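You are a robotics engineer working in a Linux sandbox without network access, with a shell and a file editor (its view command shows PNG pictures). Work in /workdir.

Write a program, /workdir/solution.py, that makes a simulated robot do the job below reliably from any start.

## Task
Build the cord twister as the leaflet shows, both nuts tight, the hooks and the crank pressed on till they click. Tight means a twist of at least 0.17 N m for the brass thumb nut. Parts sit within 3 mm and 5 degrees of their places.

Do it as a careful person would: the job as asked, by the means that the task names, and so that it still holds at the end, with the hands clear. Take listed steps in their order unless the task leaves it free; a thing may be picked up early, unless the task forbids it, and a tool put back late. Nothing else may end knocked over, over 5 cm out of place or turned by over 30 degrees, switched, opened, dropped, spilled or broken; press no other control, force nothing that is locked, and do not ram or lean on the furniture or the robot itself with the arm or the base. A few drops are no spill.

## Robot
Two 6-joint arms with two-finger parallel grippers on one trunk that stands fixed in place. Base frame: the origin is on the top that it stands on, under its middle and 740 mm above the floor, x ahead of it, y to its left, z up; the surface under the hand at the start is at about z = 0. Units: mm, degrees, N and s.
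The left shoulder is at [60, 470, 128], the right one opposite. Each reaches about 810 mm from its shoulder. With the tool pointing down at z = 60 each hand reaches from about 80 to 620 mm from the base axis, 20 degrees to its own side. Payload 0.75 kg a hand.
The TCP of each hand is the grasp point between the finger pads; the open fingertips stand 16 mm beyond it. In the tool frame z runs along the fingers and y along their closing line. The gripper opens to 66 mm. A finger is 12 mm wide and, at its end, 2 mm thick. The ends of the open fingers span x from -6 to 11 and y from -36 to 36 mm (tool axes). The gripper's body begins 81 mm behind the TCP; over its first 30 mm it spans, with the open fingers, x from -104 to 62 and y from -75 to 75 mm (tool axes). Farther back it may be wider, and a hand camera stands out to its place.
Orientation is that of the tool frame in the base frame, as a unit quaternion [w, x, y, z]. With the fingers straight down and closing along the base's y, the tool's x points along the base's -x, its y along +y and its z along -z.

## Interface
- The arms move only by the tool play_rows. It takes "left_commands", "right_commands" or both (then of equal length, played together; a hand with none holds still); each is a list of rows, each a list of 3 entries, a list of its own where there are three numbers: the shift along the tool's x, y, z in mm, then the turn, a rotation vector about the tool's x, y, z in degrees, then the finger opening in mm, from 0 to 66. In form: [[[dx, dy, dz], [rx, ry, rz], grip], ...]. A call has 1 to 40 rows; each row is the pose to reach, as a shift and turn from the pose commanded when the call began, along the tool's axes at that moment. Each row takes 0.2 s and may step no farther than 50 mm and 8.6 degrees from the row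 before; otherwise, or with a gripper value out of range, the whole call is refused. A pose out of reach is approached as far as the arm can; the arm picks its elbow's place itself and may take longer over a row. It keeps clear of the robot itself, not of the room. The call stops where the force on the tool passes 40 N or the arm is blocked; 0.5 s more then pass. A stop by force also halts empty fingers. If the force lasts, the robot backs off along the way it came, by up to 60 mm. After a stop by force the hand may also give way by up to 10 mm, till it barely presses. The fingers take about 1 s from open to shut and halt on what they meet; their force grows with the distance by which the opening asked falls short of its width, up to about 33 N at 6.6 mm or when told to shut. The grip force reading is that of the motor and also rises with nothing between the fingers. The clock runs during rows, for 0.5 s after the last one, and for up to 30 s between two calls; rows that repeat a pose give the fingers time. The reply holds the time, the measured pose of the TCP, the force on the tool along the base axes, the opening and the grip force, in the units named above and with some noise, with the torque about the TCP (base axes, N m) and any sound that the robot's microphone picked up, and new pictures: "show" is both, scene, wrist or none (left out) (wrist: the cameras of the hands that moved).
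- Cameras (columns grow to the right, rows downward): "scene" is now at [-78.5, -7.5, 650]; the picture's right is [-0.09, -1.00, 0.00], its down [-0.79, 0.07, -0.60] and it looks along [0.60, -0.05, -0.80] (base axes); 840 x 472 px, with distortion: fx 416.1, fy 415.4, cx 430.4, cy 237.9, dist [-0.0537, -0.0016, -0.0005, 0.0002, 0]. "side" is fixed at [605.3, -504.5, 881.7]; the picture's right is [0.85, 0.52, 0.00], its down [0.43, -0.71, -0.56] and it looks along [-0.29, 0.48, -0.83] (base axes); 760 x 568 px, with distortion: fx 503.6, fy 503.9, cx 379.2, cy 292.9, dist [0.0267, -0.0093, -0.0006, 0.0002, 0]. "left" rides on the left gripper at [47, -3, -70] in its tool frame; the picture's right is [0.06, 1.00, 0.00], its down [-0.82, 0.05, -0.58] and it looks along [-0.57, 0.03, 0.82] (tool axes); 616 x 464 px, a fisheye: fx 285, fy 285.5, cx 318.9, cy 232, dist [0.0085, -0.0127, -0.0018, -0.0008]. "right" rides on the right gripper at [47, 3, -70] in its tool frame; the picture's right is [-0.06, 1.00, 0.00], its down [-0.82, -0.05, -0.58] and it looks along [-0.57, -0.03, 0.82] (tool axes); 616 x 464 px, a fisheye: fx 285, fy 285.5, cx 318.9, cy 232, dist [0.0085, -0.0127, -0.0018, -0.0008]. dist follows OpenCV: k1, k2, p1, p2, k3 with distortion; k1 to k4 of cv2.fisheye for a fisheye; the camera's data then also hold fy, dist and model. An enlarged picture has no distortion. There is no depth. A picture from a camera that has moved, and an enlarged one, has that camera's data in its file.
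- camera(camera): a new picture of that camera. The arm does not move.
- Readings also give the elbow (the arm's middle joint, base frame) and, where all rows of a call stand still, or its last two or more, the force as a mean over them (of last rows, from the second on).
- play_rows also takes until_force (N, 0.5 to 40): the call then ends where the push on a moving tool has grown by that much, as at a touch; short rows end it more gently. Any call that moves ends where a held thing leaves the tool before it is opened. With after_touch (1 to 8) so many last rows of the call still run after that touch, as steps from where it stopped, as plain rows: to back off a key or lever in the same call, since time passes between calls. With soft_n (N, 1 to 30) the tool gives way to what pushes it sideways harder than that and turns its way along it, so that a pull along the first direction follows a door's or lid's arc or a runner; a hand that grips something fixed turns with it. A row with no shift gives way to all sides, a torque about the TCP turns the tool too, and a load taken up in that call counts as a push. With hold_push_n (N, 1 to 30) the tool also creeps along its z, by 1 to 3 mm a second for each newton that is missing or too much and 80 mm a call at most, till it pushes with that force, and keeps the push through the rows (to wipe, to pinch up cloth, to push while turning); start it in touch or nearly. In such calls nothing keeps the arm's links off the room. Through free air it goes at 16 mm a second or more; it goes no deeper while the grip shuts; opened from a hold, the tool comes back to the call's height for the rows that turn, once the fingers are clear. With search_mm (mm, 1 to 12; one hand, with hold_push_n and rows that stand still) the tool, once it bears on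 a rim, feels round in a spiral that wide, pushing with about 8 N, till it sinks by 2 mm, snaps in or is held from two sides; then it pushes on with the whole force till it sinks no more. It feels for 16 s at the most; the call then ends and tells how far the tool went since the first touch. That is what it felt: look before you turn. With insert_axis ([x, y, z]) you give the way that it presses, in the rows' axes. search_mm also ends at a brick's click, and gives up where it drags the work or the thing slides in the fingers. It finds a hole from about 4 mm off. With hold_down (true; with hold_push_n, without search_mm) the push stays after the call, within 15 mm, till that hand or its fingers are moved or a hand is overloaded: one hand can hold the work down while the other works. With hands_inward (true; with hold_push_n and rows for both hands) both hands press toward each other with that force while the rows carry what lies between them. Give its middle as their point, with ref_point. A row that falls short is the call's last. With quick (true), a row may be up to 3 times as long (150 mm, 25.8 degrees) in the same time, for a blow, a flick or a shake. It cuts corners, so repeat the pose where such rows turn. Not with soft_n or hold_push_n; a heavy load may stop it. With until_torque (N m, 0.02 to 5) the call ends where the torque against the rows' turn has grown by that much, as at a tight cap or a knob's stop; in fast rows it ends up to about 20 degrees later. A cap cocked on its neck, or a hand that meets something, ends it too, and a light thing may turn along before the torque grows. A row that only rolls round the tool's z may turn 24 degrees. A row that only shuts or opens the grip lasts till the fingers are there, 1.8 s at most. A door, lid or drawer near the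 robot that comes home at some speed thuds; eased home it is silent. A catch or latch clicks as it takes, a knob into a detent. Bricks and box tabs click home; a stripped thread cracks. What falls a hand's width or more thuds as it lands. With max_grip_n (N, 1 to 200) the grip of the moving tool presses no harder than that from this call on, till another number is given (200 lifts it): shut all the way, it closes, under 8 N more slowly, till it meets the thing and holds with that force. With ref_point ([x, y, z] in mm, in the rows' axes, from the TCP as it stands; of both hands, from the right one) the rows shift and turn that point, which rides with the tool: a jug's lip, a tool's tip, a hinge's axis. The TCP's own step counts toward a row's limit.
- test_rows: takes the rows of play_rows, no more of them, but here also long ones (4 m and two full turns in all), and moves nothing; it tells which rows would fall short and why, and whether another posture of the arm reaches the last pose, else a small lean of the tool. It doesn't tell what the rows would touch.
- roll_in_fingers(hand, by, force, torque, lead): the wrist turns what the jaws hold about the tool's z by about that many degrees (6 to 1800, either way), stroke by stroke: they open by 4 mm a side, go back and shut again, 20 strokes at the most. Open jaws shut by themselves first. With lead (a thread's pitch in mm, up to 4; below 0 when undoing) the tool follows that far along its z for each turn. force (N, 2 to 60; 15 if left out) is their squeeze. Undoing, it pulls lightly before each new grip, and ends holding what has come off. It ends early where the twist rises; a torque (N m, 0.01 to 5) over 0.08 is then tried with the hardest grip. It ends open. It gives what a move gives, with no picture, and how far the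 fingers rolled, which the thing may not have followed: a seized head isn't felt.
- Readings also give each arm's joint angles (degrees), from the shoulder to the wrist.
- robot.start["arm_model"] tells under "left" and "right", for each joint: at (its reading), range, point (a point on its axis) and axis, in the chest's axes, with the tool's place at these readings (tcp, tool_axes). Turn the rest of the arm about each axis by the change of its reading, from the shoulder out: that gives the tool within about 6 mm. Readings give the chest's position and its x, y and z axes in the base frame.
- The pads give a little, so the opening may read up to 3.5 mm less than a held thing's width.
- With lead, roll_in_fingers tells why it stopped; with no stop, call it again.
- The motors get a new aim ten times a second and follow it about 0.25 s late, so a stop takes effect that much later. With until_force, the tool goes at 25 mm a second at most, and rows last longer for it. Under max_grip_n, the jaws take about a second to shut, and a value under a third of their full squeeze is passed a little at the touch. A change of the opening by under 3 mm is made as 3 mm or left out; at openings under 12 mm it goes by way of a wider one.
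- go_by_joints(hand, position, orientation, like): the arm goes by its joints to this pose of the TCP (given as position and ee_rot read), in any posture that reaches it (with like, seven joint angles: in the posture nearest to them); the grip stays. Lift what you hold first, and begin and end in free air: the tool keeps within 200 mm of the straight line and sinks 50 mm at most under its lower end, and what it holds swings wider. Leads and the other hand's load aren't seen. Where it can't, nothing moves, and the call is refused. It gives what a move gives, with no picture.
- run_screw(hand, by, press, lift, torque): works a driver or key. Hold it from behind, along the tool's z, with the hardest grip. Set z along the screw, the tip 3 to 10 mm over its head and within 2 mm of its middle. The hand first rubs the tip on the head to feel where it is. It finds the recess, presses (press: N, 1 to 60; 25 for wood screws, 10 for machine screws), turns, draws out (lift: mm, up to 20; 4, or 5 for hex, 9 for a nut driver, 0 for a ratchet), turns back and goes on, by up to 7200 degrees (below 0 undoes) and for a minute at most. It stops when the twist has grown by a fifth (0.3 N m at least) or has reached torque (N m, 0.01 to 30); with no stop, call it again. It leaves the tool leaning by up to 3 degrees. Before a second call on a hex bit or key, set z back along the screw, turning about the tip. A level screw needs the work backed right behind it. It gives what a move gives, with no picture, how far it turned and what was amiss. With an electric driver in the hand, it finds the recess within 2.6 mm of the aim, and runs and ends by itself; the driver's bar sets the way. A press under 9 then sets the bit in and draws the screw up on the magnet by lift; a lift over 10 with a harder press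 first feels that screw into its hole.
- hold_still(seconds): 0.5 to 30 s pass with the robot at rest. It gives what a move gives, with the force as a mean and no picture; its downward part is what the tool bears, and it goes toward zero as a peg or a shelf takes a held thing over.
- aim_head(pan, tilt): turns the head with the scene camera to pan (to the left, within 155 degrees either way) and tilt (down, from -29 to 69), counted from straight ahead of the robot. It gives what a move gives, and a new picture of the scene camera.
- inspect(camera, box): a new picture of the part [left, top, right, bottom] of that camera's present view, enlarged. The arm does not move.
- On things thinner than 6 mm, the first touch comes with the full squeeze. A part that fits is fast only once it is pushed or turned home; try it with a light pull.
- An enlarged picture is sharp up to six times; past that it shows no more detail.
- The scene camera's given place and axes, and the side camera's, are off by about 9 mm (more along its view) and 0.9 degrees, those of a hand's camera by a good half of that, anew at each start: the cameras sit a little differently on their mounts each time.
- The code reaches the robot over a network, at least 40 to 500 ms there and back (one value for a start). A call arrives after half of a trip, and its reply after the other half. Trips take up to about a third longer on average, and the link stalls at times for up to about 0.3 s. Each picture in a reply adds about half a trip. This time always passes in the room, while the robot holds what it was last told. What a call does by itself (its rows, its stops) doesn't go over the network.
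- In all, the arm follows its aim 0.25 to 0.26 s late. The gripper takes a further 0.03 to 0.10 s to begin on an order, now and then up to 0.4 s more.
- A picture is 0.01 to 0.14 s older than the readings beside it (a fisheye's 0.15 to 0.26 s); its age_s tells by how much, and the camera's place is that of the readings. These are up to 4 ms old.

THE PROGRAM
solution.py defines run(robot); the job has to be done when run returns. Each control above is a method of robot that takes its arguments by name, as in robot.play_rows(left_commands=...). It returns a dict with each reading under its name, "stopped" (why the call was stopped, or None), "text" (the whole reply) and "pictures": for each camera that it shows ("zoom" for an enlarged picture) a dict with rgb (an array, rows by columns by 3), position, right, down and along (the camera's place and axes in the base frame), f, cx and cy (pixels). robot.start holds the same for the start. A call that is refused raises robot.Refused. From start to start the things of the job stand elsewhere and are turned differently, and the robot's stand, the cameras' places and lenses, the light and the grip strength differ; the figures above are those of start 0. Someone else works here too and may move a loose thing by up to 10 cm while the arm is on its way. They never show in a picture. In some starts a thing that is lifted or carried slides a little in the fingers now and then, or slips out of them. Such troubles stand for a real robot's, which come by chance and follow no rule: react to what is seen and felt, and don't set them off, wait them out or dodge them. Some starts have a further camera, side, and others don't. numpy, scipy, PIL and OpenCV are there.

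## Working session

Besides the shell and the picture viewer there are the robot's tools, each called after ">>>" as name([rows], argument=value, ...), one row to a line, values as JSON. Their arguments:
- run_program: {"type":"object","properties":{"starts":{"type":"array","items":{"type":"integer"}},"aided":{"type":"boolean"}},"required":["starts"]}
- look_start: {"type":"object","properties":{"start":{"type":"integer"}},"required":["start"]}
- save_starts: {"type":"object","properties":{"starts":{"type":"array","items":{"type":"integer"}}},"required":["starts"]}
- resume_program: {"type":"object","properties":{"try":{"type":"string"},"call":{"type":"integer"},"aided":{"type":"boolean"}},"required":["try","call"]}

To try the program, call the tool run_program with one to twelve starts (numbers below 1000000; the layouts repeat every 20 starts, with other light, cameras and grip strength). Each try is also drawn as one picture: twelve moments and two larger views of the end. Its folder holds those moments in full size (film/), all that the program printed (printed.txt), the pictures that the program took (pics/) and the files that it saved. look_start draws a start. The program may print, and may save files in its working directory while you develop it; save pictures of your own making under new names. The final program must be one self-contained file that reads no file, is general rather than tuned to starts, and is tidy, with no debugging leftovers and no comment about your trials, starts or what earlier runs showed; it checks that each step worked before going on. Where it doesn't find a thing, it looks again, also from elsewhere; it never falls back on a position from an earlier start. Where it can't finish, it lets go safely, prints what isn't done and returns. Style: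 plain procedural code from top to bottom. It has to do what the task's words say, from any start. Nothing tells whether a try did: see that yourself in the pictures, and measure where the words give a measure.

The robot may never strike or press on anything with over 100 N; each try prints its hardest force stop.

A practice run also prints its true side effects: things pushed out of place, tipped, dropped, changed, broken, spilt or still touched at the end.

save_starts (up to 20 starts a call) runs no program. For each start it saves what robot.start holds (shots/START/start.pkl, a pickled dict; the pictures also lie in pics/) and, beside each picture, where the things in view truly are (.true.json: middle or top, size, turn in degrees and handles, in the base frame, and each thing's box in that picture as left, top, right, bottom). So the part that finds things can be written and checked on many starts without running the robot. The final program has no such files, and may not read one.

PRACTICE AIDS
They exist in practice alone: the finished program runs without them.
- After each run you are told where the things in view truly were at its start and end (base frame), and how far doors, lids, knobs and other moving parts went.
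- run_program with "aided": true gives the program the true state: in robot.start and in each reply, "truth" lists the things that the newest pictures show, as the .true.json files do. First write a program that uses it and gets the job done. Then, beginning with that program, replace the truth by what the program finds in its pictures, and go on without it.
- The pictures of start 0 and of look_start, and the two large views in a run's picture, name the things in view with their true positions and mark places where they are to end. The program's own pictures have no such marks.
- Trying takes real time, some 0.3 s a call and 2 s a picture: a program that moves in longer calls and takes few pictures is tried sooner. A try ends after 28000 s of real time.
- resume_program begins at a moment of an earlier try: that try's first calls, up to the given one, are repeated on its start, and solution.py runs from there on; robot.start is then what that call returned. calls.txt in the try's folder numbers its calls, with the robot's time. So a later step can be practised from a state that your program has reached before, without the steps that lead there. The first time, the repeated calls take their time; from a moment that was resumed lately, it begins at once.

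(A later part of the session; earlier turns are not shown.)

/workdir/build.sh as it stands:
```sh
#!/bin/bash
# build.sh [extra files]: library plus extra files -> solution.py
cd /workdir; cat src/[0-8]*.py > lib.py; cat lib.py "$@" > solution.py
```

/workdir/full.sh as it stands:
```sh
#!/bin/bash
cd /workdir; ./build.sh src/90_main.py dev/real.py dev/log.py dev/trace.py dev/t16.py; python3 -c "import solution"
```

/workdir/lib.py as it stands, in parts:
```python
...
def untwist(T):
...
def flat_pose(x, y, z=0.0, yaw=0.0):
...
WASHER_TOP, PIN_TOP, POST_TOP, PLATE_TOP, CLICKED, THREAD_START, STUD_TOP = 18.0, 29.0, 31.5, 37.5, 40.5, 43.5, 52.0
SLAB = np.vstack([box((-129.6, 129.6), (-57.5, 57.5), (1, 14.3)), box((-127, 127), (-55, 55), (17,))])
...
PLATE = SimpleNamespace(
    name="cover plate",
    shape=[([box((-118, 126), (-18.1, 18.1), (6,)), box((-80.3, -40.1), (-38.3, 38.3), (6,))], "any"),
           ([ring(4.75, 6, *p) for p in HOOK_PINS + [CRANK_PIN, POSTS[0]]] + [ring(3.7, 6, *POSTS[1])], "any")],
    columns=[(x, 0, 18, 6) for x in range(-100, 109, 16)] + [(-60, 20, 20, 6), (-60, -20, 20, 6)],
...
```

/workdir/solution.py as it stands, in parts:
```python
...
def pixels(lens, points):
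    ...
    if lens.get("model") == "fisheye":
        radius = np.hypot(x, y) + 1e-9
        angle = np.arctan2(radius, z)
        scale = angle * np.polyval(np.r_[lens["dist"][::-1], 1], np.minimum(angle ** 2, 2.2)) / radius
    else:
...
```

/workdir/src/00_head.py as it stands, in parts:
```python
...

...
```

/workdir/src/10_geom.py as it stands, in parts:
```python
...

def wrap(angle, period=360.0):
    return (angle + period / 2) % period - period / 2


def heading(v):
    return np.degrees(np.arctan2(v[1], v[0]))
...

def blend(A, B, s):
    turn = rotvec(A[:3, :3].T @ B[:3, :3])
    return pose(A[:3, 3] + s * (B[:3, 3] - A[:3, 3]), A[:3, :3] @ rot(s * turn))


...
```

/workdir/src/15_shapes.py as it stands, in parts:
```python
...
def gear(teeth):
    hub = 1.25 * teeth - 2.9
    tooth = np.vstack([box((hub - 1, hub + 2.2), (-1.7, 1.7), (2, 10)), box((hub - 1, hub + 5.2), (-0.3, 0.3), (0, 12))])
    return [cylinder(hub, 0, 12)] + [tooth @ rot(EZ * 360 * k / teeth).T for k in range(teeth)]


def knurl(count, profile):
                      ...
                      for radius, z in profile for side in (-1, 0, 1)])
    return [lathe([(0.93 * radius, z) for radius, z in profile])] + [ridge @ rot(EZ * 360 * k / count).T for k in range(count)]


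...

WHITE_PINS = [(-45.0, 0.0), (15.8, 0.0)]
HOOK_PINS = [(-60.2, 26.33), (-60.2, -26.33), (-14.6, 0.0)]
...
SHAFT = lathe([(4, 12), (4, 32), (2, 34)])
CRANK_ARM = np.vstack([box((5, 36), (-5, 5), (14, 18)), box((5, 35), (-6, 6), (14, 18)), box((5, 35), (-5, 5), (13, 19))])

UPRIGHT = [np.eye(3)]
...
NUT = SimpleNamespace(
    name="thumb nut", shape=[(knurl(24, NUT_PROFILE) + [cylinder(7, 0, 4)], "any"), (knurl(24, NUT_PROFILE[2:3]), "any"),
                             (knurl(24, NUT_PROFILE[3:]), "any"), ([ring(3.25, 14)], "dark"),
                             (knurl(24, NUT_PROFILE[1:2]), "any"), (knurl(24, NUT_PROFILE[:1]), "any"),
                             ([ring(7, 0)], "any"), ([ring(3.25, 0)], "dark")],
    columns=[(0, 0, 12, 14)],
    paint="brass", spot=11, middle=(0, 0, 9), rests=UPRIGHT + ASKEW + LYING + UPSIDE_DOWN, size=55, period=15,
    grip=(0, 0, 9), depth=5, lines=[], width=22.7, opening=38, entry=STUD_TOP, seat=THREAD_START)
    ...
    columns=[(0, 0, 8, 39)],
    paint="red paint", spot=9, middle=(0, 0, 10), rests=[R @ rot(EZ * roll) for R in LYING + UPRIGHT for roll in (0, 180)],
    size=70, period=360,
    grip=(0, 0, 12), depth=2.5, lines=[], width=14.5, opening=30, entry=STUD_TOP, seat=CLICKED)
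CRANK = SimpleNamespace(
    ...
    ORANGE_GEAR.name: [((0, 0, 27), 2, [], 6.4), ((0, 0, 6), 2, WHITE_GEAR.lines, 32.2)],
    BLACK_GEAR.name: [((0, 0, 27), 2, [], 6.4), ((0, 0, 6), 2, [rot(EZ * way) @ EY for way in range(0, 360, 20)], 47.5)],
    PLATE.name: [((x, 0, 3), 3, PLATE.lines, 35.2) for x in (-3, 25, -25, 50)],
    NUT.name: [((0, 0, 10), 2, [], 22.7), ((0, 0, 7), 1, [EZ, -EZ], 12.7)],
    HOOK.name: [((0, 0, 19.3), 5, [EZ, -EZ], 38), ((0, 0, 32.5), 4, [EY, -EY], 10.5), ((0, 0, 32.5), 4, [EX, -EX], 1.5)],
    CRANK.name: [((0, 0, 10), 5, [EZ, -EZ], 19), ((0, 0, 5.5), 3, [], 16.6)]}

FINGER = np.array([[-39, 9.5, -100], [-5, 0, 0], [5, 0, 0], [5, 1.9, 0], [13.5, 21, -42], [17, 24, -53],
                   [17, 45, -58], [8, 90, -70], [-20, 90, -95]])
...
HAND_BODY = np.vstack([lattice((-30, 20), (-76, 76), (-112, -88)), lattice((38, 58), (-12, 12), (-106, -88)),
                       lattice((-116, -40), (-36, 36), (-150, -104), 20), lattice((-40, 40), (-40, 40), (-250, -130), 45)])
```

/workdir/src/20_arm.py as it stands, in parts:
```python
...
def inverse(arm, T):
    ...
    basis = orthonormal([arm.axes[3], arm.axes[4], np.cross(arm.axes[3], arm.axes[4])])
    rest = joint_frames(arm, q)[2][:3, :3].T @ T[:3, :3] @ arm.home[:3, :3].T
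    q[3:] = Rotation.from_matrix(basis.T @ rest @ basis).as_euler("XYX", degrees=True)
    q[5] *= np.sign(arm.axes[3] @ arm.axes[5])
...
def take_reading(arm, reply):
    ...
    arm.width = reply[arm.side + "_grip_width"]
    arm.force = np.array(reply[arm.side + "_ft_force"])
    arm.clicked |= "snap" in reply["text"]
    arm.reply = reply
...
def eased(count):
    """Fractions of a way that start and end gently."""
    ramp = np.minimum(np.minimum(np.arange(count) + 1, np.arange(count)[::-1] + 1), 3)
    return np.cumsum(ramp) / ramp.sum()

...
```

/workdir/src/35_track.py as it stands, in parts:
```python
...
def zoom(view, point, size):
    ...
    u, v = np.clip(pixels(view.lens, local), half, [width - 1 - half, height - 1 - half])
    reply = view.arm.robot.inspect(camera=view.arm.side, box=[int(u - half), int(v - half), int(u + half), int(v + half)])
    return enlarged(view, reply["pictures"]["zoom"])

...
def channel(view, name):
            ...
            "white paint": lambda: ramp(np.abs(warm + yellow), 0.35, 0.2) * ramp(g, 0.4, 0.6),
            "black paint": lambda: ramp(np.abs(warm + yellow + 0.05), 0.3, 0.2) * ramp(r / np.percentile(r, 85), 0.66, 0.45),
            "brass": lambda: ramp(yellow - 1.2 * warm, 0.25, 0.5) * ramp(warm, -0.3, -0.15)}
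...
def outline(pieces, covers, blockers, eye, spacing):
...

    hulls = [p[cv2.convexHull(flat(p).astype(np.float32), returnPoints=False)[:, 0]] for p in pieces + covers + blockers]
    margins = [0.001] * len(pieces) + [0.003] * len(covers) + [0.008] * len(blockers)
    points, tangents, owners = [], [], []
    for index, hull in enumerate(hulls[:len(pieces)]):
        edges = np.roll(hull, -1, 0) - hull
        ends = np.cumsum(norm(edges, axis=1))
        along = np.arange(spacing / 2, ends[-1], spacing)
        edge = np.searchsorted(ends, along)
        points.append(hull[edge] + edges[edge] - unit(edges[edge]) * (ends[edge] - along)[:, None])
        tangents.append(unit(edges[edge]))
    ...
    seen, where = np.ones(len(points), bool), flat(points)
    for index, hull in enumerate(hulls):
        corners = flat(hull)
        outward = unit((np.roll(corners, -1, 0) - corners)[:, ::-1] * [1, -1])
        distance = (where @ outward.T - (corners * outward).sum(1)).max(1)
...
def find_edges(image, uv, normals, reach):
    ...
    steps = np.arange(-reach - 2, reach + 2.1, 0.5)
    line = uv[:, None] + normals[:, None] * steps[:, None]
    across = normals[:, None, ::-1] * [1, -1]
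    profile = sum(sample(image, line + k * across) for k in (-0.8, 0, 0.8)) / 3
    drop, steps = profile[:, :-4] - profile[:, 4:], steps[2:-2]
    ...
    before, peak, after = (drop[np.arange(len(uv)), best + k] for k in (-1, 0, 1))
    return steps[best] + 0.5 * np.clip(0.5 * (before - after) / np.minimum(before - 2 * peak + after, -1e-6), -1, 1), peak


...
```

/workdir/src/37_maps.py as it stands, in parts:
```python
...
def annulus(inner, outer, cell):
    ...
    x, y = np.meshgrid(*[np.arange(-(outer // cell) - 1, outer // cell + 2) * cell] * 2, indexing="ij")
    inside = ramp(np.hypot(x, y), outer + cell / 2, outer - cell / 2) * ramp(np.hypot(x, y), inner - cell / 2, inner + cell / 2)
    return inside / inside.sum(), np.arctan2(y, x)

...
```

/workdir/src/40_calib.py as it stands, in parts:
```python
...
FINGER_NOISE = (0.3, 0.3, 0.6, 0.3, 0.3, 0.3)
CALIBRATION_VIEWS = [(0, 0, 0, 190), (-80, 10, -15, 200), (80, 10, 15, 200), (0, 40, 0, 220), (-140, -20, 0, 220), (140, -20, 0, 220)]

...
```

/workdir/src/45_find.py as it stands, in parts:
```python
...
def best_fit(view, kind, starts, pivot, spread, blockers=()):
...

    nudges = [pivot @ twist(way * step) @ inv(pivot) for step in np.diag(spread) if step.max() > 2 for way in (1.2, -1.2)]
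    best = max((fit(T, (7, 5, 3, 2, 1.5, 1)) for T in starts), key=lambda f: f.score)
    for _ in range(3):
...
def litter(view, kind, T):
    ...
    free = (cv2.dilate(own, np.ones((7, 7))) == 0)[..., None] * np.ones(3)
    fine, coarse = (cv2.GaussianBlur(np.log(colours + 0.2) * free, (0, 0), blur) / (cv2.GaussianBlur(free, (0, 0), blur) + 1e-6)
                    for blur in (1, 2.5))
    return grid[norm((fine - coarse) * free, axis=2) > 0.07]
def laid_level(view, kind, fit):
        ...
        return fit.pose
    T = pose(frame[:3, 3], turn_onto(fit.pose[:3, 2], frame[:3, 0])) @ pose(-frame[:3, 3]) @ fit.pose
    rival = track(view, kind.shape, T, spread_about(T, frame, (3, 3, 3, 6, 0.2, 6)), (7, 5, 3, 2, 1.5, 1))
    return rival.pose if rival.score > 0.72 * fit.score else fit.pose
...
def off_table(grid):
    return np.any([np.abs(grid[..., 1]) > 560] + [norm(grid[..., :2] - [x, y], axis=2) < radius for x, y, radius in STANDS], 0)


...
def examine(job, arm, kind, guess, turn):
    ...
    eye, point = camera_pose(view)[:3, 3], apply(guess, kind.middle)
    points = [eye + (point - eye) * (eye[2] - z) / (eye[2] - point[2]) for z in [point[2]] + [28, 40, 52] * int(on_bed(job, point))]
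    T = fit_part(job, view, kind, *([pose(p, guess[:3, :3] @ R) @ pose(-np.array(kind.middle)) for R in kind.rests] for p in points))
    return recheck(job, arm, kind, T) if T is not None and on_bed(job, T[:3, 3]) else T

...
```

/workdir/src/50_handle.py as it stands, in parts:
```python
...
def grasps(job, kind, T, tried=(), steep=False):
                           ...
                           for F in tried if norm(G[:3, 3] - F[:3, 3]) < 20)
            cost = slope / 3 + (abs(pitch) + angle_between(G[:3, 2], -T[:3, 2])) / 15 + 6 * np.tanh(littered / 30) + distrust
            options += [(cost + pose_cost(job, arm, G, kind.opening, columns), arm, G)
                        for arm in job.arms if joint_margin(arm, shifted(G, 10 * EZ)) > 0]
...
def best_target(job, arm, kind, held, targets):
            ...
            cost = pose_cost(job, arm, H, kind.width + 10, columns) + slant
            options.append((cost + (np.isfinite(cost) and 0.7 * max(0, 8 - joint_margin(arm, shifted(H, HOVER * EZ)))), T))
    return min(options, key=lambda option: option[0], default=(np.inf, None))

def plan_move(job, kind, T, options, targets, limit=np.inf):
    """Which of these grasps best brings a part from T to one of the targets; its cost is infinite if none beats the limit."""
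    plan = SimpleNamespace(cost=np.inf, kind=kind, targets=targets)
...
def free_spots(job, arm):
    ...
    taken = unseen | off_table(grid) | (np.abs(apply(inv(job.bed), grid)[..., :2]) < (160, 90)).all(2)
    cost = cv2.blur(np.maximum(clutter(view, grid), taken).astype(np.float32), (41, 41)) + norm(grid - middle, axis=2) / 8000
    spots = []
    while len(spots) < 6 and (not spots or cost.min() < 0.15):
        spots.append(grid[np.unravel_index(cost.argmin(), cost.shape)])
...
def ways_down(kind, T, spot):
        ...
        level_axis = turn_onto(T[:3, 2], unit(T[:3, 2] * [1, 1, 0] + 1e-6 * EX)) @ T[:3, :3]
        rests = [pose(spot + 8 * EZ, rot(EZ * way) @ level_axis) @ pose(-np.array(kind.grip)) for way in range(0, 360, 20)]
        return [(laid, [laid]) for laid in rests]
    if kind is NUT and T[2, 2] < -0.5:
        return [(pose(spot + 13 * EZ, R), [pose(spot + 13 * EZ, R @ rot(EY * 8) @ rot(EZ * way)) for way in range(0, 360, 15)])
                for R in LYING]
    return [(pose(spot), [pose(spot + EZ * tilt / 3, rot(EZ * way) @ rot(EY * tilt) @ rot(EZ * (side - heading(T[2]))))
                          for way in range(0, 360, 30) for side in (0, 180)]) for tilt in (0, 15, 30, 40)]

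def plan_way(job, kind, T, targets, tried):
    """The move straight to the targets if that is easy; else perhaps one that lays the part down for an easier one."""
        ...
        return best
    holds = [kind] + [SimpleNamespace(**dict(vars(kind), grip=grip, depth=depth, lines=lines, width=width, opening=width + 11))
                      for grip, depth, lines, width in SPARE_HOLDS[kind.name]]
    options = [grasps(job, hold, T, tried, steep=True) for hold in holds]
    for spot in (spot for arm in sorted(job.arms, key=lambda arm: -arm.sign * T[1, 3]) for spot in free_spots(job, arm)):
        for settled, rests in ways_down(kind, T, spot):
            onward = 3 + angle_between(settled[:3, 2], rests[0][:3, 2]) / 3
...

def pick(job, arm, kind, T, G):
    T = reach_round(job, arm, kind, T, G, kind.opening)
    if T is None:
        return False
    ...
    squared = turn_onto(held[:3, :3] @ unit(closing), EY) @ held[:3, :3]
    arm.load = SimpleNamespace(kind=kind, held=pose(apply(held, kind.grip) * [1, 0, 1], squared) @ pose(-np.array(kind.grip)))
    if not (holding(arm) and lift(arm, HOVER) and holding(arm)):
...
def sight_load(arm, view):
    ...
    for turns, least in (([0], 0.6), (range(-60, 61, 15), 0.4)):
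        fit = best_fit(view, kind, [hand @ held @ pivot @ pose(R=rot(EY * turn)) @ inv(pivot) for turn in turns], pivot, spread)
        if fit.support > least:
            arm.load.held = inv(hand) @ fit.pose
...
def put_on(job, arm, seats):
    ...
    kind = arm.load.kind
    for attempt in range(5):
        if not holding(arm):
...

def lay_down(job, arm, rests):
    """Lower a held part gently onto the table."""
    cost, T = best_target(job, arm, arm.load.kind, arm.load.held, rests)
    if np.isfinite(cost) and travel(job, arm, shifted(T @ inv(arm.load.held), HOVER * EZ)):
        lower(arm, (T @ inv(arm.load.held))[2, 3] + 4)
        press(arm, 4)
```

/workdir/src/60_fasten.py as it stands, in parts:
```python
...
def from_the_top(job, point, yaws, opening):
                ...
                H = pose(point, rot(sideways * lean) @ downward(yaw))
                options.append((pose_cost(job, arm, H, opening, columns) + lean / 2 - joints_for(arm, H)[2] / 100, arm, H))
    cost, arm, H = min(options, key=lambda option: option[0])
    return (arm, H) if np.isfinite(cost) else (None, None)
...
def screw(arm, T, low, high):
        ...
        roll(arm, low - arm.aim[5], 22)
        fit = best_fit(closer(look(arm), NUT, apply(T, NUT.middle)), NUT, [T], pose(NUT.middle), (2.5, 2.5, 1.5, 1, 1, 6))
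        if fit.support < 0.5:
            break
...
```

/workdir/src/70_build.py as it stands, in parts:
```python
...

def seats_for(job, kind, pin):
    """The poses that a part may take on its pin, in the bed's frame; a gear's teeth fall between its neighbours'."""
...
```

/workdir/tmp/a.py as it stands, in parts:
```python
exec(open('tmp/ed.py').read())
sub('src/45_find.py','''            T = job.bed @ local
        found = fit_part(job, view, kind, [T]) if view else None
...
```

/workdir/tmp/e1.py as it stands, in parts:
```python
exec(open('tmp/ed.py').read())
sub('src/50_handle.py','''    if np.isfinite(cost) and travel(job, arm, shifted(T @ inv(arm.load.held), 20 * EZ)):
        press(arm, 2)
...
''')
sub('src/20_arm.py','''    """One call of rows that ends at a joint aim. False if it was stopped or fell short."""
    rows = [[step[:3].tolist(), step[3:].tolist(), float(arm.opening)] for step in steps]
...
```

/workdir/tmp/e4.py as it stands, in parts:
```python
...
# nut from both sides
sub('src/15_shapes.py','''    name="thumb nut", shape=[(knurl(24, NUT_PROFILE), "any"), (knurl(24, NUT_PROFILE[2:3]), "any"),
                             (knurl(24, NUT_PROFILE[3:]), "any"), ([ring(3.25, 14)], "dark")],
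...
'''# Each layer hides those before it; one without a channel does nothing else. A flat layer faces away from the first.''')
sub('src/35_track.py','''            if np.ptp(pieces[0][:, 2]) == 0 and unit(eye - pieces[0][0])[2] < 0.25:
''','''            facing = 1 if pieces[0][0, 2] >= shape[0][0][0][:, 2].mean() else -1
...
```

```bash
cd /workdir && cp -r src src_036 && cat > tmp/e3.py <<'EOF'
exec(open('tmp/ed.py').read())
import re,glob
f='src/00_head.py'
s=open(f).read()
open(f,'w').write('''"""Builds the cord twister in the leaflet's order: gears, cover plate, thumb nuts, hooks and crank.

The arms and their cameras are first calibrated on the twister's bed. Each part is then found by fitting its
edges to a picture, measured again in the fingers, lined up over its pin by sight, and checked where it sits.
Lengths are in mm and angles in degrees. Poses are 4 x 4 matrices: T for a part, H and G for a hand.
"""
'''+s)
f='src/10_geom.py'
sub(f,'''def wrap(angle, period=360.0):
    return (angle + period / 2) % period - period / 2


''','')
sub(f,'''def blend(A, B, s):
    turn = rotvec(A[:3, :3].T @ B[:3, :3])
    return pose(A[:3, 3] + s * (B[:3, 3] - A[:3, 3]), A[:3, :3] @ rot(s * turn))
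''','''def anchored(point, place, R):
    """The pose with the turn R that puts a point of its own frame at a place."""
    return pose(place - R @ point, R)
''')
f='src/15_shapes.py'
sub(f,'''    tooth = np.vstack([box((hub - 1, hub + 2.2), (-1.7, 1.7), (2, 10)), box((hub - 1, hub + 5.2), (-0.3, 0.3), (0, 12))])
''','''    tooth = np.vstack([box((hub - 1, hub + 2.2), (-1.7, 1.7), (2, 10)),
                       box((hub - 1, hub + 5.2), (-0.3, 0.3), (0, 12))])
''')
sub(f,'''    return [lathe([(0.93 * radius, z) for radius, z in profile])] + [ridge @ rot(EZ * 360 * k / count).T for k in range(count)]
''','''    core = lathe([(0.93 * radius, z) for radius, z in profile])
    return [core] + [ridge @ rot(EZ * 360 * k / count).T for k in range(count)]
''')
sub(f,'''box((5, 35), (-6, 6), (14, 18)), box((5, 35), (-5, 5), (13, 19))])''','''box((5, 35), (-6, 6), (14, 18)),
                       box((5, 35), (-5, 5), (13, 19))])''')
sub(f,'''    name="thumb nut", shape=[(knurl(24, NUT_PROFILE) + [cylinder(7, 0, 4)], "any"), (knurl(24, NUT_PROFILE[2:3]), "any"),
                             (knurl(24, NUT_PROFILE[3:]), "any"), ([ring(3.25, 14)], "dark"),
                             (knurl(24, NUT_PROFILE[1:2]), "any"), (knurl(24, NUT_PROFILE[:1]), "any"),
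                             ([ring(7, 0)], "any"), ([ring(3.25, 0)], "dark")],
''','''    name="thumb nut",
    shape=[(knurl(24, NUT_PROFILE) + [cylinder(7, 0, 4)], "any"),
           (knurl(24, NUT_PROFILE[2:3]), "any"), (knurl(24, NUT_PROFILE[3:]), "any"), ([ring(3.25, 14)], "dark"),
           (knurl(24, NUT_PROFILE[1:2]), "any"), (knurl(24, NUT_PROFILE[:1]), "any"),
           ([ring(7, 0)], "any"), ([ring(3.25, 0)], "dark")],
''')
sub(f,'''    paint="red paint", spot=9, middle=(0, 0, 10), rests=[R @ rot(EZ * roll) for R in LYING + UPRIGHT for roll in (0, 180)],
    size=70, period=360,
''','''    paint="red paint", spot=9, middle=(0, 0, 10), size=70, period=360,
    rests=[R @ rot(EZ * turn) for R in LYING + UPRIGHT for turn in (0, 180)],
''')
sub(f,'''    BLACK_GEAR.name: [((0, 0, 27), 2, [], 6.4), ((0, 0, 6), 2, [rot(EZ * way) @ EY for way in range(0, 360, 20)], 47.5)],
''','''    BLACK_GEAR.name: [((0, 0, 27), 2, [], 6.4),
                      ((0, 0, 6), 2, [rot(EZ * way) @ EY for way in range(0, 360, 20)], 47.5)],
''')
sub(f,''' ((0, 0, 32.5), 4, [EY, -EY], 10.5), ((0, 0, 32.5), 4, [EX, -EX], 1.5)],''','''
                ((0, 0, 32.5), 4, [EY, -EY], 10.5), ((0, 0, 32.5), 4, [EX, -EX], 1.5)],''')
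sub(f,'''(-150, -104), 20), lattice(''','''(-150, -104), 20),
                       lattice(''')
sub(f,'''WHITE_PINS = [''','''# The bed and the places on it, in a frame on the table under its middle.
WHITE_PINS = [''')
sub(f,'''FINGER = np.array(''','''# A finger from its tip, and the gripper's body from between the tips, along the tool's axes.
FINGER = np.array(''')
f='src/20_arm.py'
sub(f,'''    rest = joint_frames(arm, q)[2]''','''    turn = joint_frames(arm, q)[2]''')
sub(f,'basis.T @ rest @ basis','basis.T @ turn @ basis')
sub(f,'''    ramp = np.minimum(np.minimum(np.arange(count) + 1, np.arange(count)[::-1] + 1), 3)
    return np.cumsum(ramp) / ramp.sum()''','''    speeds = np.minimum(np.minimum(np.arange(count) + 1, np.arange(count)[::-1] + 1), 3)
    return np.cumsum(speeds) / speeds.sum()''')
sub(f,'''    arm.force = np.array(reply[arm.side + "_ft_force"])
''','')
f='src/35_track.py'
sub(f,'''    reply = view.arm.robot.inspect(camera=view.arm.side, box=[int(u - half), int(v - half), int(u + half), int(v + half)])
    return enlarged(view, reply["pictures"]["zoom"])''','''    frame = [int(u - half), int(v - half), int(u + half), int(v + half)]
    return enlarged(view, view.arm.robot.inspect(camera=view.arm.side, box=frame)["pictures"]["zoom"])''')
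sub(f,'''lambda: ramp(np.abs(warm + yellow + 0.05), 0.3, 0.2) * ramp(r / np.percentile(r, 85), 0.66, 0.45),''','''lambda: (ramp(np.abs(warm + yellow + 0.05), 0.3, 0.2)
                                    * ramp(r / np.percentile(r, 85), 0.66, 0.45)),''')
sub(f,'''[:, 0]] for p in pieces + covers + blockers]''','''[:, 0]]
             for p in pieces + covers + blockers]''')
sub(f,'''    for index, hull in enumerate(hulls[:len(pieces)]):
        edges = np.roll(hull, -1, 0) - hull
''','''    for index, rim in enumerate(hulls[:len(pieces)]):
        edges = np.roll(rim, -1, 0) - rim
''')
sub(f,'hull[edge]','rim[edge]')
sub(f,'''    for index, hull in enumerate(hulls):
        corners = flat(hull)
''','''    for index, corners in enumerate(map(flat, hulls)):
''')
sub(f,'''    line = uv[:, None] + normals''','''    probes = uv[:, None] + normals''')
sub(f,'line + k * across','probes + k * across')
sub(f,'''    return steps[best] + 0.5 * np.clip(0.5 * (before - after) / np.minimum(before - 2 * peak + after, -1e-6), -1, 1), peak
''','''    between = np.clip(0.5 * (before - after) / np.minimum(before - 2 * peak + after, -1e-6), -1, 1)
    return steps[best] + 0.5 * between, peak
''')
f='src/37_maps.py'
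sub(f,'''    inside = ramp(np.hypot(x, y), outer + cell / 2, outer - cell / 2) * ramp(np.hypot(x, y), inner - cell / 2, inner + cell / 2)
''','''    radius = np.hypot(x, y)
    inside = ramp(radius, outer + cell / 2, outer - cell / 2) * ramp(radius, inner - cell / 2, inner + cell / 2)
''')
f='src/40_calib.py'
sub(f,'''(0, 40, 0, 220), (-140, -20, 0, 220), (140, -20, 0, 220)]''','''
                     (0, 40, 0, 220), (-140, -20, 0, 220), (140, -20, 0, 220)]  # turn, pitch, lean, distance''')
sub(f,'200), \n','200),\n')
f='src/45_find.py'
s=open(f).read(); open(f,'w').write(re.sub(r'\bstarts\b','guesses',s))
sub(f,''' @ inv(pivot) for step in np.diag''',''' @ inv(pivot)
              for step in np.diag''')
sub(f,'''(0, 0), blur) / (cv2.GaussianBlur(free, (0, 0), blur) + 1e-6)
                    for blur in (1, 2.5))''','''(0, 0), blur)
                    / (cv2.GaussianBlur(free, (0, 0), blur) + 1e-6) for blur in (1, 2.5))''')
sub(f,'''    T = pose(frame[:3, 3], turn_onto(fit.pose[:3, 2], frame[:3, 0])) @ pose(-frame[:3, 3]) @ fit.pose
''','''    T = anchored(kind.middle, frame[:3, 3], turn_onto(fit.pose[:3, 2], frame[:3, 0]) @ fit.pose[:3, :3])
''')
sub(f,'''    return np.any([np.abs(grid[..., 1]) > 560] + [norm(grid[..., :2] - [x, y], axis=2) < radius for x, y, radius in STANDS], 0)
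''','''    stands = [norm(grid[..., :2] - [x, y], axis=2) < radius for x, y, radius in STANDS]
    return np.any(stands, 0) | (np.abs(grid[..., 1]) > 560)
''')
sub(f,'''    points = [eye + (point - eye) * (eye[2] - z) / (eye[2] - point[2]) for z in [point[2]] + [28, 40, 52] * int(on_bed(job, point))]
    T = fit_part(job, view, kind, *([pose(p, guess[:3, :3] @ R) @ pose(-np.array(kind.middle)) for R in kind.rests] for p in points))
''','''    heights = [point[2], 28, 40, 52] if on_bed(job, point) else [point[2]]
    places = [eye + (point - eye) * (eye[2] - z) / (eye[2] - point[2]) for z in heights]
    T = fit_part(job, view, kind, *([anchored(kind.middle, p, guess[:3, :3] @ R) for R in kind.rests] for p in places))
''')
f='src/50_handle.py'
sub(f,'''            cost = slope / 3 + (abs(pitch) + angle_between(G[:3, 2], -T[:3, 2])) / 15 + 6 * np.tanh(littered / 30) + distrust
''','''            slant = slope / 3 + (abs(pitch) + angle_between(G[:3, 2], -T[:3, 2])) / 15
            cost = slant + 6 * np.tanh(littered / 30) + distrust
''')
sub(f,'''            options.append((cost + (np.isfinite(cost) and 0.7 * max(0, 8 - joint_margin(arm, shifted(H, HOVER * EZ)))), T))
''','''            if np.isfinite(cost):
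                options.append((cost + 0.7 * max(0, 8 - joint_margin(arm, shifted(H, HOVER * EZ))), T))
''')
sub(f,'''"""Which of these grasps best brings a part from T to one of the targets; its cost is infinite if none beats the limit."""''','''"""The grasp that best brings a part from T to one of the targets; of infinite cost if none beats the limit."""''')
sub(f,'''    cost = cv2.blur(np.maximum(clutter(view, grid), taken).astype(np.float32), (41, 41)) + norm(grid - middle, axis=2) / 8000
    spots = []
''','''    crowding = cv2.blur(np.maximum(clutter(view, grid), taken).astype(np.float32), (41, 41))
    cost, spots = crowding + norm(grid - middle, axis=2) / 8000, []
''')
sub(f,'''[pose(spot + 8 * EZ, rot(EZ * way) @ level_axis) @ pose(-np.array(kind.grip)) for way''','''[anchored(kind.grip, spot + 8 * EZ, rot(EZ * way) @ level_axis) for way''')
sub(f,'''        return [(pose(spot + 13 * EZ, R), [pose(spot + 13 * EZ, R @ rot(EY * 8) @ rot(EZ * way)) for way in range(0, 360, 15)])
                for R in LYING]
''','''        leans = [pose(R=rot(EY * 8) @ rot(EZ * way)) for way in range(0, 360, 15)]
        return [(laid, [laid @ lean for lean in leans]) for laid in (pose(spot + 13 * EZ, R) for R in LYING)]
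''')
sub(f,'''    holds = [kind] + [SimpleNamespace(**dict(vars(kind), grip=grip, depth=depth, lines=lines, width=width, opening=width + 11))
                      for grip, depth, lines, width in SPARE_HOLDS[kind.name]]
''','''    holds = [kind] + [held_by(kind, *hold) for hold in SPARE_HOLDS[kind.name]]
''')
sub(f,'''def plan_way(''','''def held_by(kind, grip, depth, lines, width):
    return SimpleNamespace(**dict(vars(kind), grip=grip, depth=depth, lines=lines, width=width, opening=width + 11))


def plan_way(''')
sub(f,'''    for spot in (spot for arm in sorted(job.arms, key=lambda arm: -arm.sign * T[1, 3]) for spot in free_spots(job, arm)):
''','''    arms = sorted(job.arms, key=lambda arm: -arm.sign * T[1, 3])
    for spot in (spot for arm in arms for spot in free_spots(job, arm)):
''')
sub(f,'''held=pose(apply(held, kind.grip) * [1, 0, 1], squared) @ pose(-np.array(kind.grip)))''','''held=anchored(kind.grip, apply(held, kind.grip) * [1, 0, 1], squared))''')
sub(f,'''        fit = best_fit(view, kind, [hand @ held @ pivot @ pose(R=rot(EY * turn)) @ inv(pivot) for turn in turns], pivot, spread)
''','''        guesses = [hand @ held @ pivot @ pose(R=rot(EY * turn)) @ inv(pivot) for turn in turns]
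        fit = best_fit(view, kind, guesses, pivot, spread)
''')
sub(f,'for attempt in range(5)','for _ in range(5)')
sub(f,'''def pick(job, arm, kind, T, G):
''','''def pick(job, arm, kind, T, G):
    """Take a part up by the grasp G. The pads centre it and turn it square to their line."""
''')
sub(f,'''def lay_down(job, arm, rests):
    """Lower a held part gently onto the table."""
    cost, T = best_target(job, arm, arm.load.kind, arm.load.held, rests)
    if np.isfinite(cost) and travel(job, arm, shifted(T @ inv(arm.load.held), HOVER * EZ)):
        lower(arm, (T @ inv(arm.load.held))[2, 3] + 4)
''','''def lay_down(job, arm, rests=()):
    """Lower a held part gently onto the table: in one of these poses, or else on any bare spot, the hand upright."""
    kind, held = arm.load.kind, arm.load.held
    T = best_target(job, arm, kind, held, rests)[1]
    if T is None:
        hang = max(0, apply(held, np.vstack(hull(kind)))[:, 2].max())
        T = best_target(job, arm, kind, held, [pose(spot + hang * EZ, downward(way)) @ held
                                               for spot in free_spots(job, arm) for way in range(0, 360, 30)])[1]
    if T is not None and travel(job, arm, shifted(T @ inv(held), HOVER * EZ)):
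        lower(arm, (T @ inv(held))[2, 3] + 4)
''')
f='src/60_fasten.py'
sub(f,'''                options.append((pose_cost(job, arm, H, opening, columns) + lean / 2 - joints_for(arm, H)[2] / 100, arm, H))
''','''                cost = pose_cost(job, arm, H, opening, columns) + lean / 2 - joints_for(arm, H)[2] / 100
                options.append((cost, arm, H))
''')
sub(f,'''        fit = best_fit(closer(look(arm), NUT, apply(T, NUT.middle)), NUT, [T], pose(NUT.middle), (2.5, 2.5, 1.5, 1, 1, 6))
''','''        view = closer(look(arm), NUT, apply(T, NUT.middle))
        fit = best_fit(view, NUT, [T], pose(NUT.middle), (2.5, 2.5, 1.5, 1, 1, 6))
''')
s=open(f).read(); open(f,'w').write(re.sub(r'\bPITCH\b','THREAD_PITCH',s))
f='src/70_build.py'
s=open(f).read(); open(f,'w').write(s.replace('seats_for(job, ','seats_for('))
# two blank lines at every joint
for f in sorted(glob.glob('src/*.py')):
    s=open(f).read().strip('\n'); open(f,'w').write(('' if '00_' in f else '\n\n')+s+'\n')
for f in ('dev/trace.py','dev/log.py'):
    s=open(f).read(); open(f,'w').write(s.replace('arm.force','np.array(arm.reply[arm.side+"_ft_force"])'))
EOF
python3 tmp/e3.py && ./build.sh src/90_main.py && python3 -c "import solution" && grep -n '.\{121,\}' src/*.py; grep -n "wrap(\|blend(\|seats_for" dev/*.py tmp/dbg.py dbg.py 2>/dev/null | cut -c1-100 | head; wc solution.py
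```

```text
dev/t4.py:12:        yaw=180+wrap(heading(T[:,0])+15-180,30)
dev/t6.py:22:        want=heading(bed[:,0])+(0 if name[0]=="b" else wrap(-176+25,30))
dev/t6.py:23:        goal=pose(apply(bed,[*pin,30]),rot(EZ*(heading(T[:,0])+wrap(want-heading(T[:,0]
 1686 11058 80993 solution.py
```

```bash
cd /workdir && cat tmp/plan4.py | head -40; grep -h "\] cal True" runs/03[2-6]_*/trace.txt | sed 's/.*cal True//' | sort -t'[' -k2 | awk '{print}' | head -60; cat tmp/data.py
```

```text
from fits import *
import time
def show(job,kind,T,n,label):
    targets=[job.bed@s for s in seats_for(job,kind,LEAFLET[n][1])]
    t0=time.time(); p=lib.plan_way(job,kind,T,targets,[])
    print(label,kind.name,'%.1f'%p.cost,np.isfinite(p.cost) and (p.arm.side,p.kind.grip,'yaw %.0f pitch %.0f roll %.0f'%(heading(p.grasp[:,1])+90,-np.degrees(np.arcsin(p.grasp[2,0])),np.degrees(np.arcsin(p.grasp[2,1]))),p.targets is not targets and (p.targets[0][:3,3].round(),round(angle_between(p.targets[0][:3,2],EZ)))),'%.1fs'%(time.time()-t0))
lib.free_spots=lambda job,arm:[np.array([x,y*arm.sign,3.]) for x,y in((280,190),(330,300),(220,260))]
if __name__=='__main__':
  for run_,call,kind,n,T in pickle.load(open('tmp/lit.pkl','rb'))[14::5]:
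    kind=K[kind]; job,w,z=views(run_,call,kind,n); T=lib.fit_part(job,w,kind,[T]); show(job,kind,T,n,run_)
  job=state('runs/034_start39/s6.pkl'); v=pic(job,'034_start39',355); T=lib.fit_part(job,v,PLATE,[pose((320.6,-81.9,13.8),rot(EZ*167)@rot(EX*s*24)) for s in (1,-1)]); show(job,PLATE,T,6,'39')
  job=state('runs/034_start20/s7.pkl')
  show(job,NUT,pose((330,-250,20),rot(EX*179)),7,'flip'); show(job,NUT,pose((330,-250,18),rot(EX*90)),7,'side')
  job=state('runs/034_start20/s2.pkl')
  for h in (0,90,180,270): show(job,ORANGE_GEAR,pose((330,250,26),rot(EZ*h)@rot(EX*121)),2,'toppled')
  for h in (0,90,180,270): show(job,BLACK_GEAR,pose((330,250,30),rot(EZ*h)@rot(EX*133)),5,'toppled')
 17 1 [ 277.5   28.3 -105.2]
 17 1 [ 277.7   27.8 -105.3]
 17 1 [ 277.7   28.2 -105.2]
 17 1 [ 277.9   28.1 -105.2]
 16 1 [ 307.9   44.1 -158.4]
 17 1 [ 308.7   44.8 -158.5]
 18 1 [257.1 -30.9  30.3]
 17 1 [257.6 -30.7  30.5]
 17 1 [264.9  33.5  11.7]
 17 1 [267.3 -15.9 -17.7]
 18 1 [267.6 -16.1 -17.8]
 18 1 [277.2 -39.3  16.8]
 17 1 [278.1  52.2  -3.7]
 18 1 [282.9 -16.1 -35.2]
 17 1 [284.  -16.  -35.1]
 17 1 [289.    9.9 -29.6]
 17 1 [289.3   9.8 -29.7]
 18 1 [294.9 -32.3 -17. ]
 18 1 [295.1 -32.4 -17. ]
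 17 1 [306.9  32.8  -2.1]
 17 1 [307.   32.5  -2.2]
 17 1 [316.4  36.1 172. ]
 17 1 [316.5  36.3 171.9]
 17 1 [316.7  36.3 171.9]
 17 1 [321.3  34.5  75.5]
 18 1 [322.3  -2.7 164.4]
 18 1 [324.9  60.9 174.5]
 17 1 [325.   60.2 174.5]
 18 1 [325.2  60.5 174.4]
 18 1 [327.6 -31.7  41.5]
 17 1 [328.5 -32.5  41.4]
 18 1 [341.9 -16.3 -25.7]
 18 1 [342.  -16.5 -25.6]
 17 1 [353.1   6.7 154.4]
 16 1 [357.   73.7  21.5]
 17 1 [358.2  74.6  21.6]
 17 1 [376.   93.8 -90.2]
 17 1 [376.4  93.4 -90.2]
 17 1 [376.5  93.4 -90.2]
 17 1 [376.7  93.5 -90.2]
from dbg import *
import pickle,json,glob,os
def rundir(k): return f'runs/020_start1' if k==1 else f'runs/021_start{k}' if k<=10 else f'runs/022_start{k}'
def load(k):
    job=pickle.load(open(rundir(k)+'/s1.pkl','rb')); A={a.side:a for a in job.arms}; out=[]
    for d in pickle.load(open(rundir(k)+'/data.pkl','rb')):
        a=A[d['side']]; a.q=d['q']; a.width=d['width']; v=make_view(a,d['pic']); v.tag=d['tag']; v.truth=d['truth']; v.name=d.get('name'); v.centre=d.get('centre')
        v.zoom=enlarged(v,d['zoom']) if d.get('zoom') else None; out.append(v)
    return job,out
def calviews(k):
    job=pickle.load(open(rundir(k)+'/s1.pkl','rb')); A={a.side:a for a in job.arms}; out=[]
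    for f in sorted(glob.glob(rundir(k)+'/pics/*.png')):
        n=os.path.basename(f)[:-4]
        if n[4:] not in A or n[:3]=='000': continue
        a=A[n[4:]]; p=json.load(open(f[:-4]+'.json')); p['rgb']=cv2.imread(f)[...,::-1]
        a.q=inverse(a,given_camera_pose(p)@inv(a.given_mount)); a.width=66
        v=make_view(a,p); v.name=n; out.append(v)
    return job,out[:18]
```

```bash
cd /workdir && ./build.sh && cat > tmp/mc.py <<'EOF'
from fits import *
import time,sys
rng=np.random.default_rng(int(sys.argv[1]))
lib.free_spots=lambda job,arm:[p for p in (np.array([x,y*arm.sign,3.]) for x,y in((200,130),(290,300),(330,230),(220,260))) if not (np.abs(apply(inv(job.bed),p)[:2])<(190,120)).all()]
job=state('runs/036_start60/s13.pkl'); built=job.built
for it in range(int(sys.argv[2])):
    while True:
        job.bed=flat_pose(rng.uniform(240,400),rng.uniform(-70,110),0,rng.uniform(-180,180)); xs=apply(job.bed,SLAB)[:,0]
        if xs.max()<515 and xs.min()>105: break
    job.depth=max(470,xs.max()+15); out=[]
    for n,(kind,pin) in enumerate(LEAFLET):
        job.built=built[:n]; side=1 if n<6 else -1
        while True:
            p=np.array([rng.uniform(240,500),side*rng.uniform(140,420),6.])
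            if kind is PLATE: p=np.array([rng.uniform(300,365),-rng.uniform(290,400),14.])
            if not (np.abs(apply(inv(job.bed),p)[:2])<(165,95)).all(): break
        job.depth=max(job.depth,p[0]+15); yaw=rng.uniform(0,360)
        T=flat_pose(*p,yaw if kind is not PLATE else 0)
        if kind.seat==CLICKED: T=pose(p+8*EZ,rot(EZ*yaw)@(rot(EY*90) if kind is HOOK else rot(EX*90*rng.choice([1,-1]))))
        targets=[job.bed@s for s in seats_for(kind,pin)]
        pl=lib.plan_way(job,kind,T,targets,[]); s='%.0f%s'%(pl.cost,'r' if pl.targets is not targets else '')
        if not np.isfinite(pl.cost): s+=str(p[:2].round())
        S=job.bed@built[n][1]
        if kind is NUT:
            arm,H=from_the_top(job,np.r_[S[:2,3],45],range(0,360,15),NUT.opening)
            s+='/NONE' if arm is None else '/l%.0f,sp%d'%(angle_between(H[:3,2],-EZ),np.ptp(stroke_span(job,arm,joints_for(arm,H))))
        if kind.seat==CLICKED:
            r=[from_the_top(job,apply(S,26*EZ),h+np.array([90,270]),18) for h in range(0,180,30)]
            bad=sum(a is None for a,H in r); s+='/l%.0f'%max([angle_between(H[:3,2],-EZ) for a,H in r if a]+[0])+(' NONE%d'%bad if bad else '')
        out.append(s)
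    print(untwist(job.bed)[[0,1,5]].round(),*out,flush=True)
EOF
(timeout 560 ./py tmp/mc.py 1 40 > tmp/mc1.txt 2>&1 &) ; timeout 560 ./py tmp/mc.py 2 40 > tmp/mc2.txt 2>&1; cat tmp/mc1.txt tmp/mc2.txt
```

```text
[ 322.  101. -128.] 7 2 0 0 1 0 7 6r/l0,sp310 1/l0,sp310 22r/l0 11/l0 11/l0 19r/l0
[371.  53. 103.] 2 1 3 1 2 0 6 2/l0,sp310 12/l0,sp310 11/l0 27r/l4 11/l0 18r/l0
[257.  44. -43.] 2 6 0 3 0 0 2 1/l0,sp310 0/l0,sp310 9/l0 20r/l0 13/l0 10/l0
[ 318.  -32. -132.] 2 3 2 1 1 1 2 4/l0,sp310 0/l0,sp310 21r/l0 10/l0 21r/l0 21r/l0
[289. 110. -86.] 7 1 1 0 0 2 5 6r/l0,sp310 0/l0,sp310 18r/l0 9/l0 21/l0 10/l0
[298. -53.  36.] 5 2 0 4 1 0 1 2/l0,sp310 2/l0,sp310 24r/l0 23r/l0 20r/l0 10/l0
[369.  72. 150.] 2 3 0 1 0 0 33r 4/l8,sp310 4/l0,sp310 19r/l0 22r/l0 13/l0 19r/l0
[285.  78.  89.] 2 1 1 0 2 0 2 2/l0,sp310 12/l0,sp310 10/l0 10/l0 18r/l0 14/l0
[297. 100. 112.] 7 1 1 1 0 0 16 0/l0,sp310 12/l0,sp310 10/l0 18r/l0 11/l0 10/l0
[ 303.   26. -123.] 2 3 2 0 1 0 3 6/l0,sp310 0/l0,sp310 12/l0 13/l0 10/l0 10/l0
[368.  90. 146.] 2 1 1 1 0 0 33r 4/l4,sp310 6/l0,sp310 11/l0 19/l0 20r/l0 11/l0
[262.   6.  13.] 2 1 0 1 3 0 1 0/l0,sp210 1/l0,sp310 10/l0 13/l0 13/l0 10/l0
[324.  28.  -1.] 2 1 0 2 1 0 1 0/l0,sp310 5/l4,sp150 10/l0 12/l0 8/l0 17r/l0
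[246. -52.   9.] 7 1 0 2 1 2 1 0/l0,sp180 0/l0,sp310 10/l0 10/l0 23r/l0 21r/l0
[ 371.   98. -122.] 2 1 0 0 1 2 10r 6r/l0,sp310 0/l0,sp310 15/l0 16/l0 21r/l0 10/l0
[293. -13. 106.] 3 1 2 2 0 0 1 0/l0,sp310 1/l0,sp310 19r/l0 18/l0 21r/l0 22r/l0
[388. -62. 115.] 8r 4 10 10 4 1 1 0/l0,sp310 2/l0,sp310 21r/l0 11/l0 29r/l0 20r/l0
[316.  36. 140.] 2 6 1 1 0 1 1 0/l0,sp310 2/l0,sp310 25r/l0 13/l0 11/l0 14/l0
[378.  -3.  75.] 8 1 3 4 2 0 1 0/l0,sp310 6/l0,sp310 20r/l0 22/l0 12/l0 19r/l0
[ 305.  -43. -176.] 4 2 4 1 2 0 2 0/l0,sp310 3/l0,sp310 22r/l0 10/l0 10/l0 19r/l0
[ 313.   38. -145.] 1 1 1 0 1 1 3 7/l0,sp310 1/l0,sp310 21r/l0 8/l0 10/l0 10/l0
[286.  15.  27.] 1 1 0 2 1 0 1 1/l0,sp310 7/l0,sp310 11/l0 10/l0 17/l0 24r/l0
[290. -33.  -4.] 2 1 2 1 1 2 1 0/l0,sp220 1/l0,sp310 10/l0 21r/l0 8/l0 21r/l0
[317. -37. 128.] 11r 2 5 5 2 0 1 0/l0,sp310 2/l0,sp310 10/l0 26r/l0 10/l0 28r/l0
[ 294.   17. -108.] 2 1 3 2 2 0 3 5/l0,sp310 0/l0,sp310 11/l0 10/l0 22r/l0 10/l0
[251.  53. 153.] 3 1 0 1 0 0 1 0/l0,sp310 2/l0,sp190 37r/l0 18r/l0 11/l0 18r/l0
[ 360.  -34. -147.] 5 5 3 0 3 2 2 4/l4,sp310 0/l0,sp310 20r/l4 20r/l0 23r/l0 20r/l0
[318.  56. 132.] 2 1 1 1 0 0 9 0/l0,sp310 4/l0,sp310 21r/l0 24/l0 10/l0 11/l0
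[ 308.  -43. -143.] 2 1 2 0 1 1 2 2/l0,sp310 0/l0,sp310 10/l0 21r/l0 22r/l0 10/l0
[358. -69.  58.] 10 8 5 6 5 1 0 0/l0,sp310 4/l0,sp310 19r/l0 20r/l0 23/l0 21r/l0
[373. -25.  97.] 9 1 7 7 2 2 1 0/l0,sp310 5/l0,sp310 13/l0 21/l0 10/l0 18r/l0
[ 298.   88. -123.] 2 6 1 0 1 0 5 9r/l0,sp310 0/l0,sp310 20r/l0 11/l0 14/l0 19r/l0
[ 338.   59. -150.] 1 2 0 1 1 0 4 12/l0,sp310 0/l0,sp310 11/l0 11/l0 16/l0 11/l0
[242.  38. -99.] 2 1 2 0 2 0 2 5/l0,sp310 2/l0,sp310 11/l0 12/l0 10/l0 10/l0
[248.   4. -19.] 7 1 0 1 1 0 1 3/l0,sp230 2/l0,sp310 19r/l0 19r/l0 10/l0 10/l0
[324.   1.  67.] 1 1 1 2 1 0 0 1/l0,sp310 6/l0,sp310 10/l0 20r/l0 21r/l0 20r/l0
[ 313.  -55. -175.] 4 2 4 2 2 0 2 0/l0,sp170 0/l0,sp310 23r/l0 10/l0 20r/l0 10/l0
[350.   9.  -2.] 7 1 0 1 1 1 1 0/l0,sp310 4/l12,sp80 9/l0 10/l0 11/l0 22r/l4
[358. -38. 130.] 9 1 6 7 1 0 1 0/l0,sp310 1/l0,sp310 19r/l0 20r/l0 24r/l0 10/l0
[ 244.   30. -126.] 2 6 3 0 1 0 2 4/l0,sp310 0/l0,sp210 11/l0 11/l0 15/l0 10/l0
[282. -16. 113.] 3 1 2 2 0 0 1 0/l0,sp310 5/l0,sp310 10/l0 12/l0 10/l0 11/l0
[246.  56. -16.] 3 6 0 1 1 0 2 0/l0,sp180 1/l0,sp310 19r/l0 10/l0 23r/l0 36r/l0
[248.   0. -48.] 1 1 1 3 0 0 2 0/l0,sp310 0/l0,sp310 20r/l0 21r/l0 19r/l0 22r/l0
[ 328.  -18. -142.] 2 1 2 2 1 0 2 4/l0,sp310 0/l0,sp310 10/l0 10/l0 21r/l0 10/l0
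[ 258.  -35. -156.] 1 4 0 0 2 2 2 0/l0,sp310 0/l0,sp190 10/l0 40r/l0 12/l0 14/l0
[ 310.  -28. -156.] 1 2 2 1 1 2 2 1/l0,sp310 0/l0,sp310 14/l0 10/l0 23r/l0 10/l0
[292.  70. 121.] 2 1 1 2 0 0 3 0/l0,sp310 6/l0,sp310 10/l0 20r/l0 11/l0 10/l0
[364. -46. 113.] 8 4 8 7 4 2 1 1/l0,sp310 3/l0,sp310 20r/l0 11/l0 20r/l0 14/l0
[380. -34. 110.] 9 3 8 6 2 0 1 0/l0,sp310 5/l0,sp310 22r/l0 10/l0 26r/l0 10/l0
[ 400.   31. -109.] 2 1 1 0 1 2 4 6r/l0,sp310 0/l0,sp310 11/l0 19r/l0 19r/l0 20r/l0
[ 368.  110. -167.] 1 2 0 1 1 0 15 6r/l0,sp160 1/l0,sp310 22/l0 12/l0 11/l0 18r/l0
[ 363.   27. -146.] 2 1 0 1 1 1 4 8/l0,sp310 0/l0,sp310 15/l0 11/l0 11/l0 14/l0
[370.  44. 102.] 2 1 1 2 2 0 3 3/l0,sp310 6r/l0,sp310 10/l0 11/l4 10/l0 21r/l0
[269. -33. 155.] 3 3 1 1 1 2 2 1/l0,sp310 3/l0,sp210 21r/l0 10/l0 24r/l0 10/l0
[343.  37. -50.] 1 1 3 1 1 0 3 4/l0,sp310 0/l0,sp310 21r/l0 13/l0 11/l0 10/l0
[260.   2. 128.] 2 6 1 1 0 0 1 0/l0,sp310 2/l0,sp310 10/l0 20r/l0 21r/l0 15/l0
[ 390.  -12. -124.] 2 4 2 0 2 2 3 6/l0,sp310 0/l0,sp310 16/l8 11/l0 21r/l4 10/l0
[299.  97.   8.] 2 1 1 1 3 0 8 0/l0,sp310 8/l0,sp310 11/l0 21/l0 11/l0 25r/l0
[320.  14.  -5.] 2 1 1 1 1 0 1 0/l0,sp310 3/l8,sp310 20r/l0 21r/l0 10/l0 29r/l0
[358.  49. -33.] 2 2 1 1 0 0 46r 4/l0,sp310 2/l8,sp310 23r/l0 10/l0 24r/l0 18r/l0
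[ 306.   21. -125.] 2 1 2 0 1 0 2 6/l0,sp310 0/l0,sp310 14/l0 11/l0 21r/l0 29r/l0
[325.  46. -12.] 2 8 0 1 1 0 2 0/l0,sp310 4/l4,sp310 13/l0 21/l0 18r/l0 20r/l0
[355.  86.  48.] 3 2 1 0 1 0 5 0/l0,sp310 9/l0,sp310 11/l0 8/l0 16/l0 21r/l0
[306.  75.  50.] 3 2 1 2 1 1 2 0/l0,sp310 6r/l0,sp310 22r/l0 8/l0 26r/l0 10/l0
[ 323.   98. -113.] 2 1 1 2 1 0 10r 8r/l0,sp310 0/l0,sp310 24r/l0 20r/l0 21r/l0 19r/l0
[280.  15. -75.] 1 1 1 1 0 0 2 4/l0,sp310 0/l0,sp310 20r/l0 11/l0 8/l0 26r/l0
[361.  99.  77.] 1 3 1 0 1 1 10r 1/l0,sp310 6r/l0,sp310 25r/l0 11/l0 13/l0 22r/l0
[ 331.   15. -168.] 2 2 1 2 1 0 2 4/l0,sp310 0/l0,sp310 13/l4 11/l0 22/l0 10/l0
[353.   7.  71.] 2 2 2 2 1 0 1 0/l0,sp310 6/l0,sp310 10/l0 21r/l0 10/l0 25r/l0
[ 328.  104. -172.] 1 2 0 1 1 0 16 7/l0,sp150 5/l0,sp310 11/l0 19r/l0 22r/l0 28r/l0
[257.  53. 116.] 2 6 3 1 1 0 1 0/l0,sp310 4/l0,sp310 10/l0 20r/l0 20r/l0 10/l0
[274.  71.  55.] 4 2 1 0 3 0 2 0/l0,sp310 12/l0,sp310 18r/l0 11/l0 12/l0 10/l0
[265.  67. -96.] 7 1 1 2 0 0 5 7/l0,sp310 0/l0,sp310 20r/l0 11/l0 18r/l0 18r/l0
[328.  26.  64.] 1 2 2 0 1 2 0 0/l0,sp310 7/l0,sp310 10/l0 12/l0 11/l0 11/l0
[274.  49.  44.] 1 2 2 2 1 0 1 1/l0,sp310 8/l0,sp310 23r/l0 22r/l0 11/l0 20r/l0
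[347. -46. 131.] 9 1 7 7 1 0 2 0/l0,sp310 4/l0,sp310 21/l0 21r/l0 20r/l0 11/l0
[309.  99. -61.] 1 1 3 1 0 0 5 12/l0,sp310 0/l0,sp310 12/l0 21/l0 19r/l0 22r/l0
[283. -45. 123.] 6 1 5 5 1 0 1 0/l0,sp310 0/l0,sp310 21r/l0 22r/l0 10/l0 21r/l0
[269. -68.  80.] 7 1 6 5 2 1 0 3/l0,sp310 0/l0,sp310 9/l0 21/l0 9/l0 21r/l0
[ 266.   82. -127.] 2 1 0 0 3 0 4 12/l0,sp310 3/l0,sp310 11/l0 9/l0 9/l0 10/l0
```

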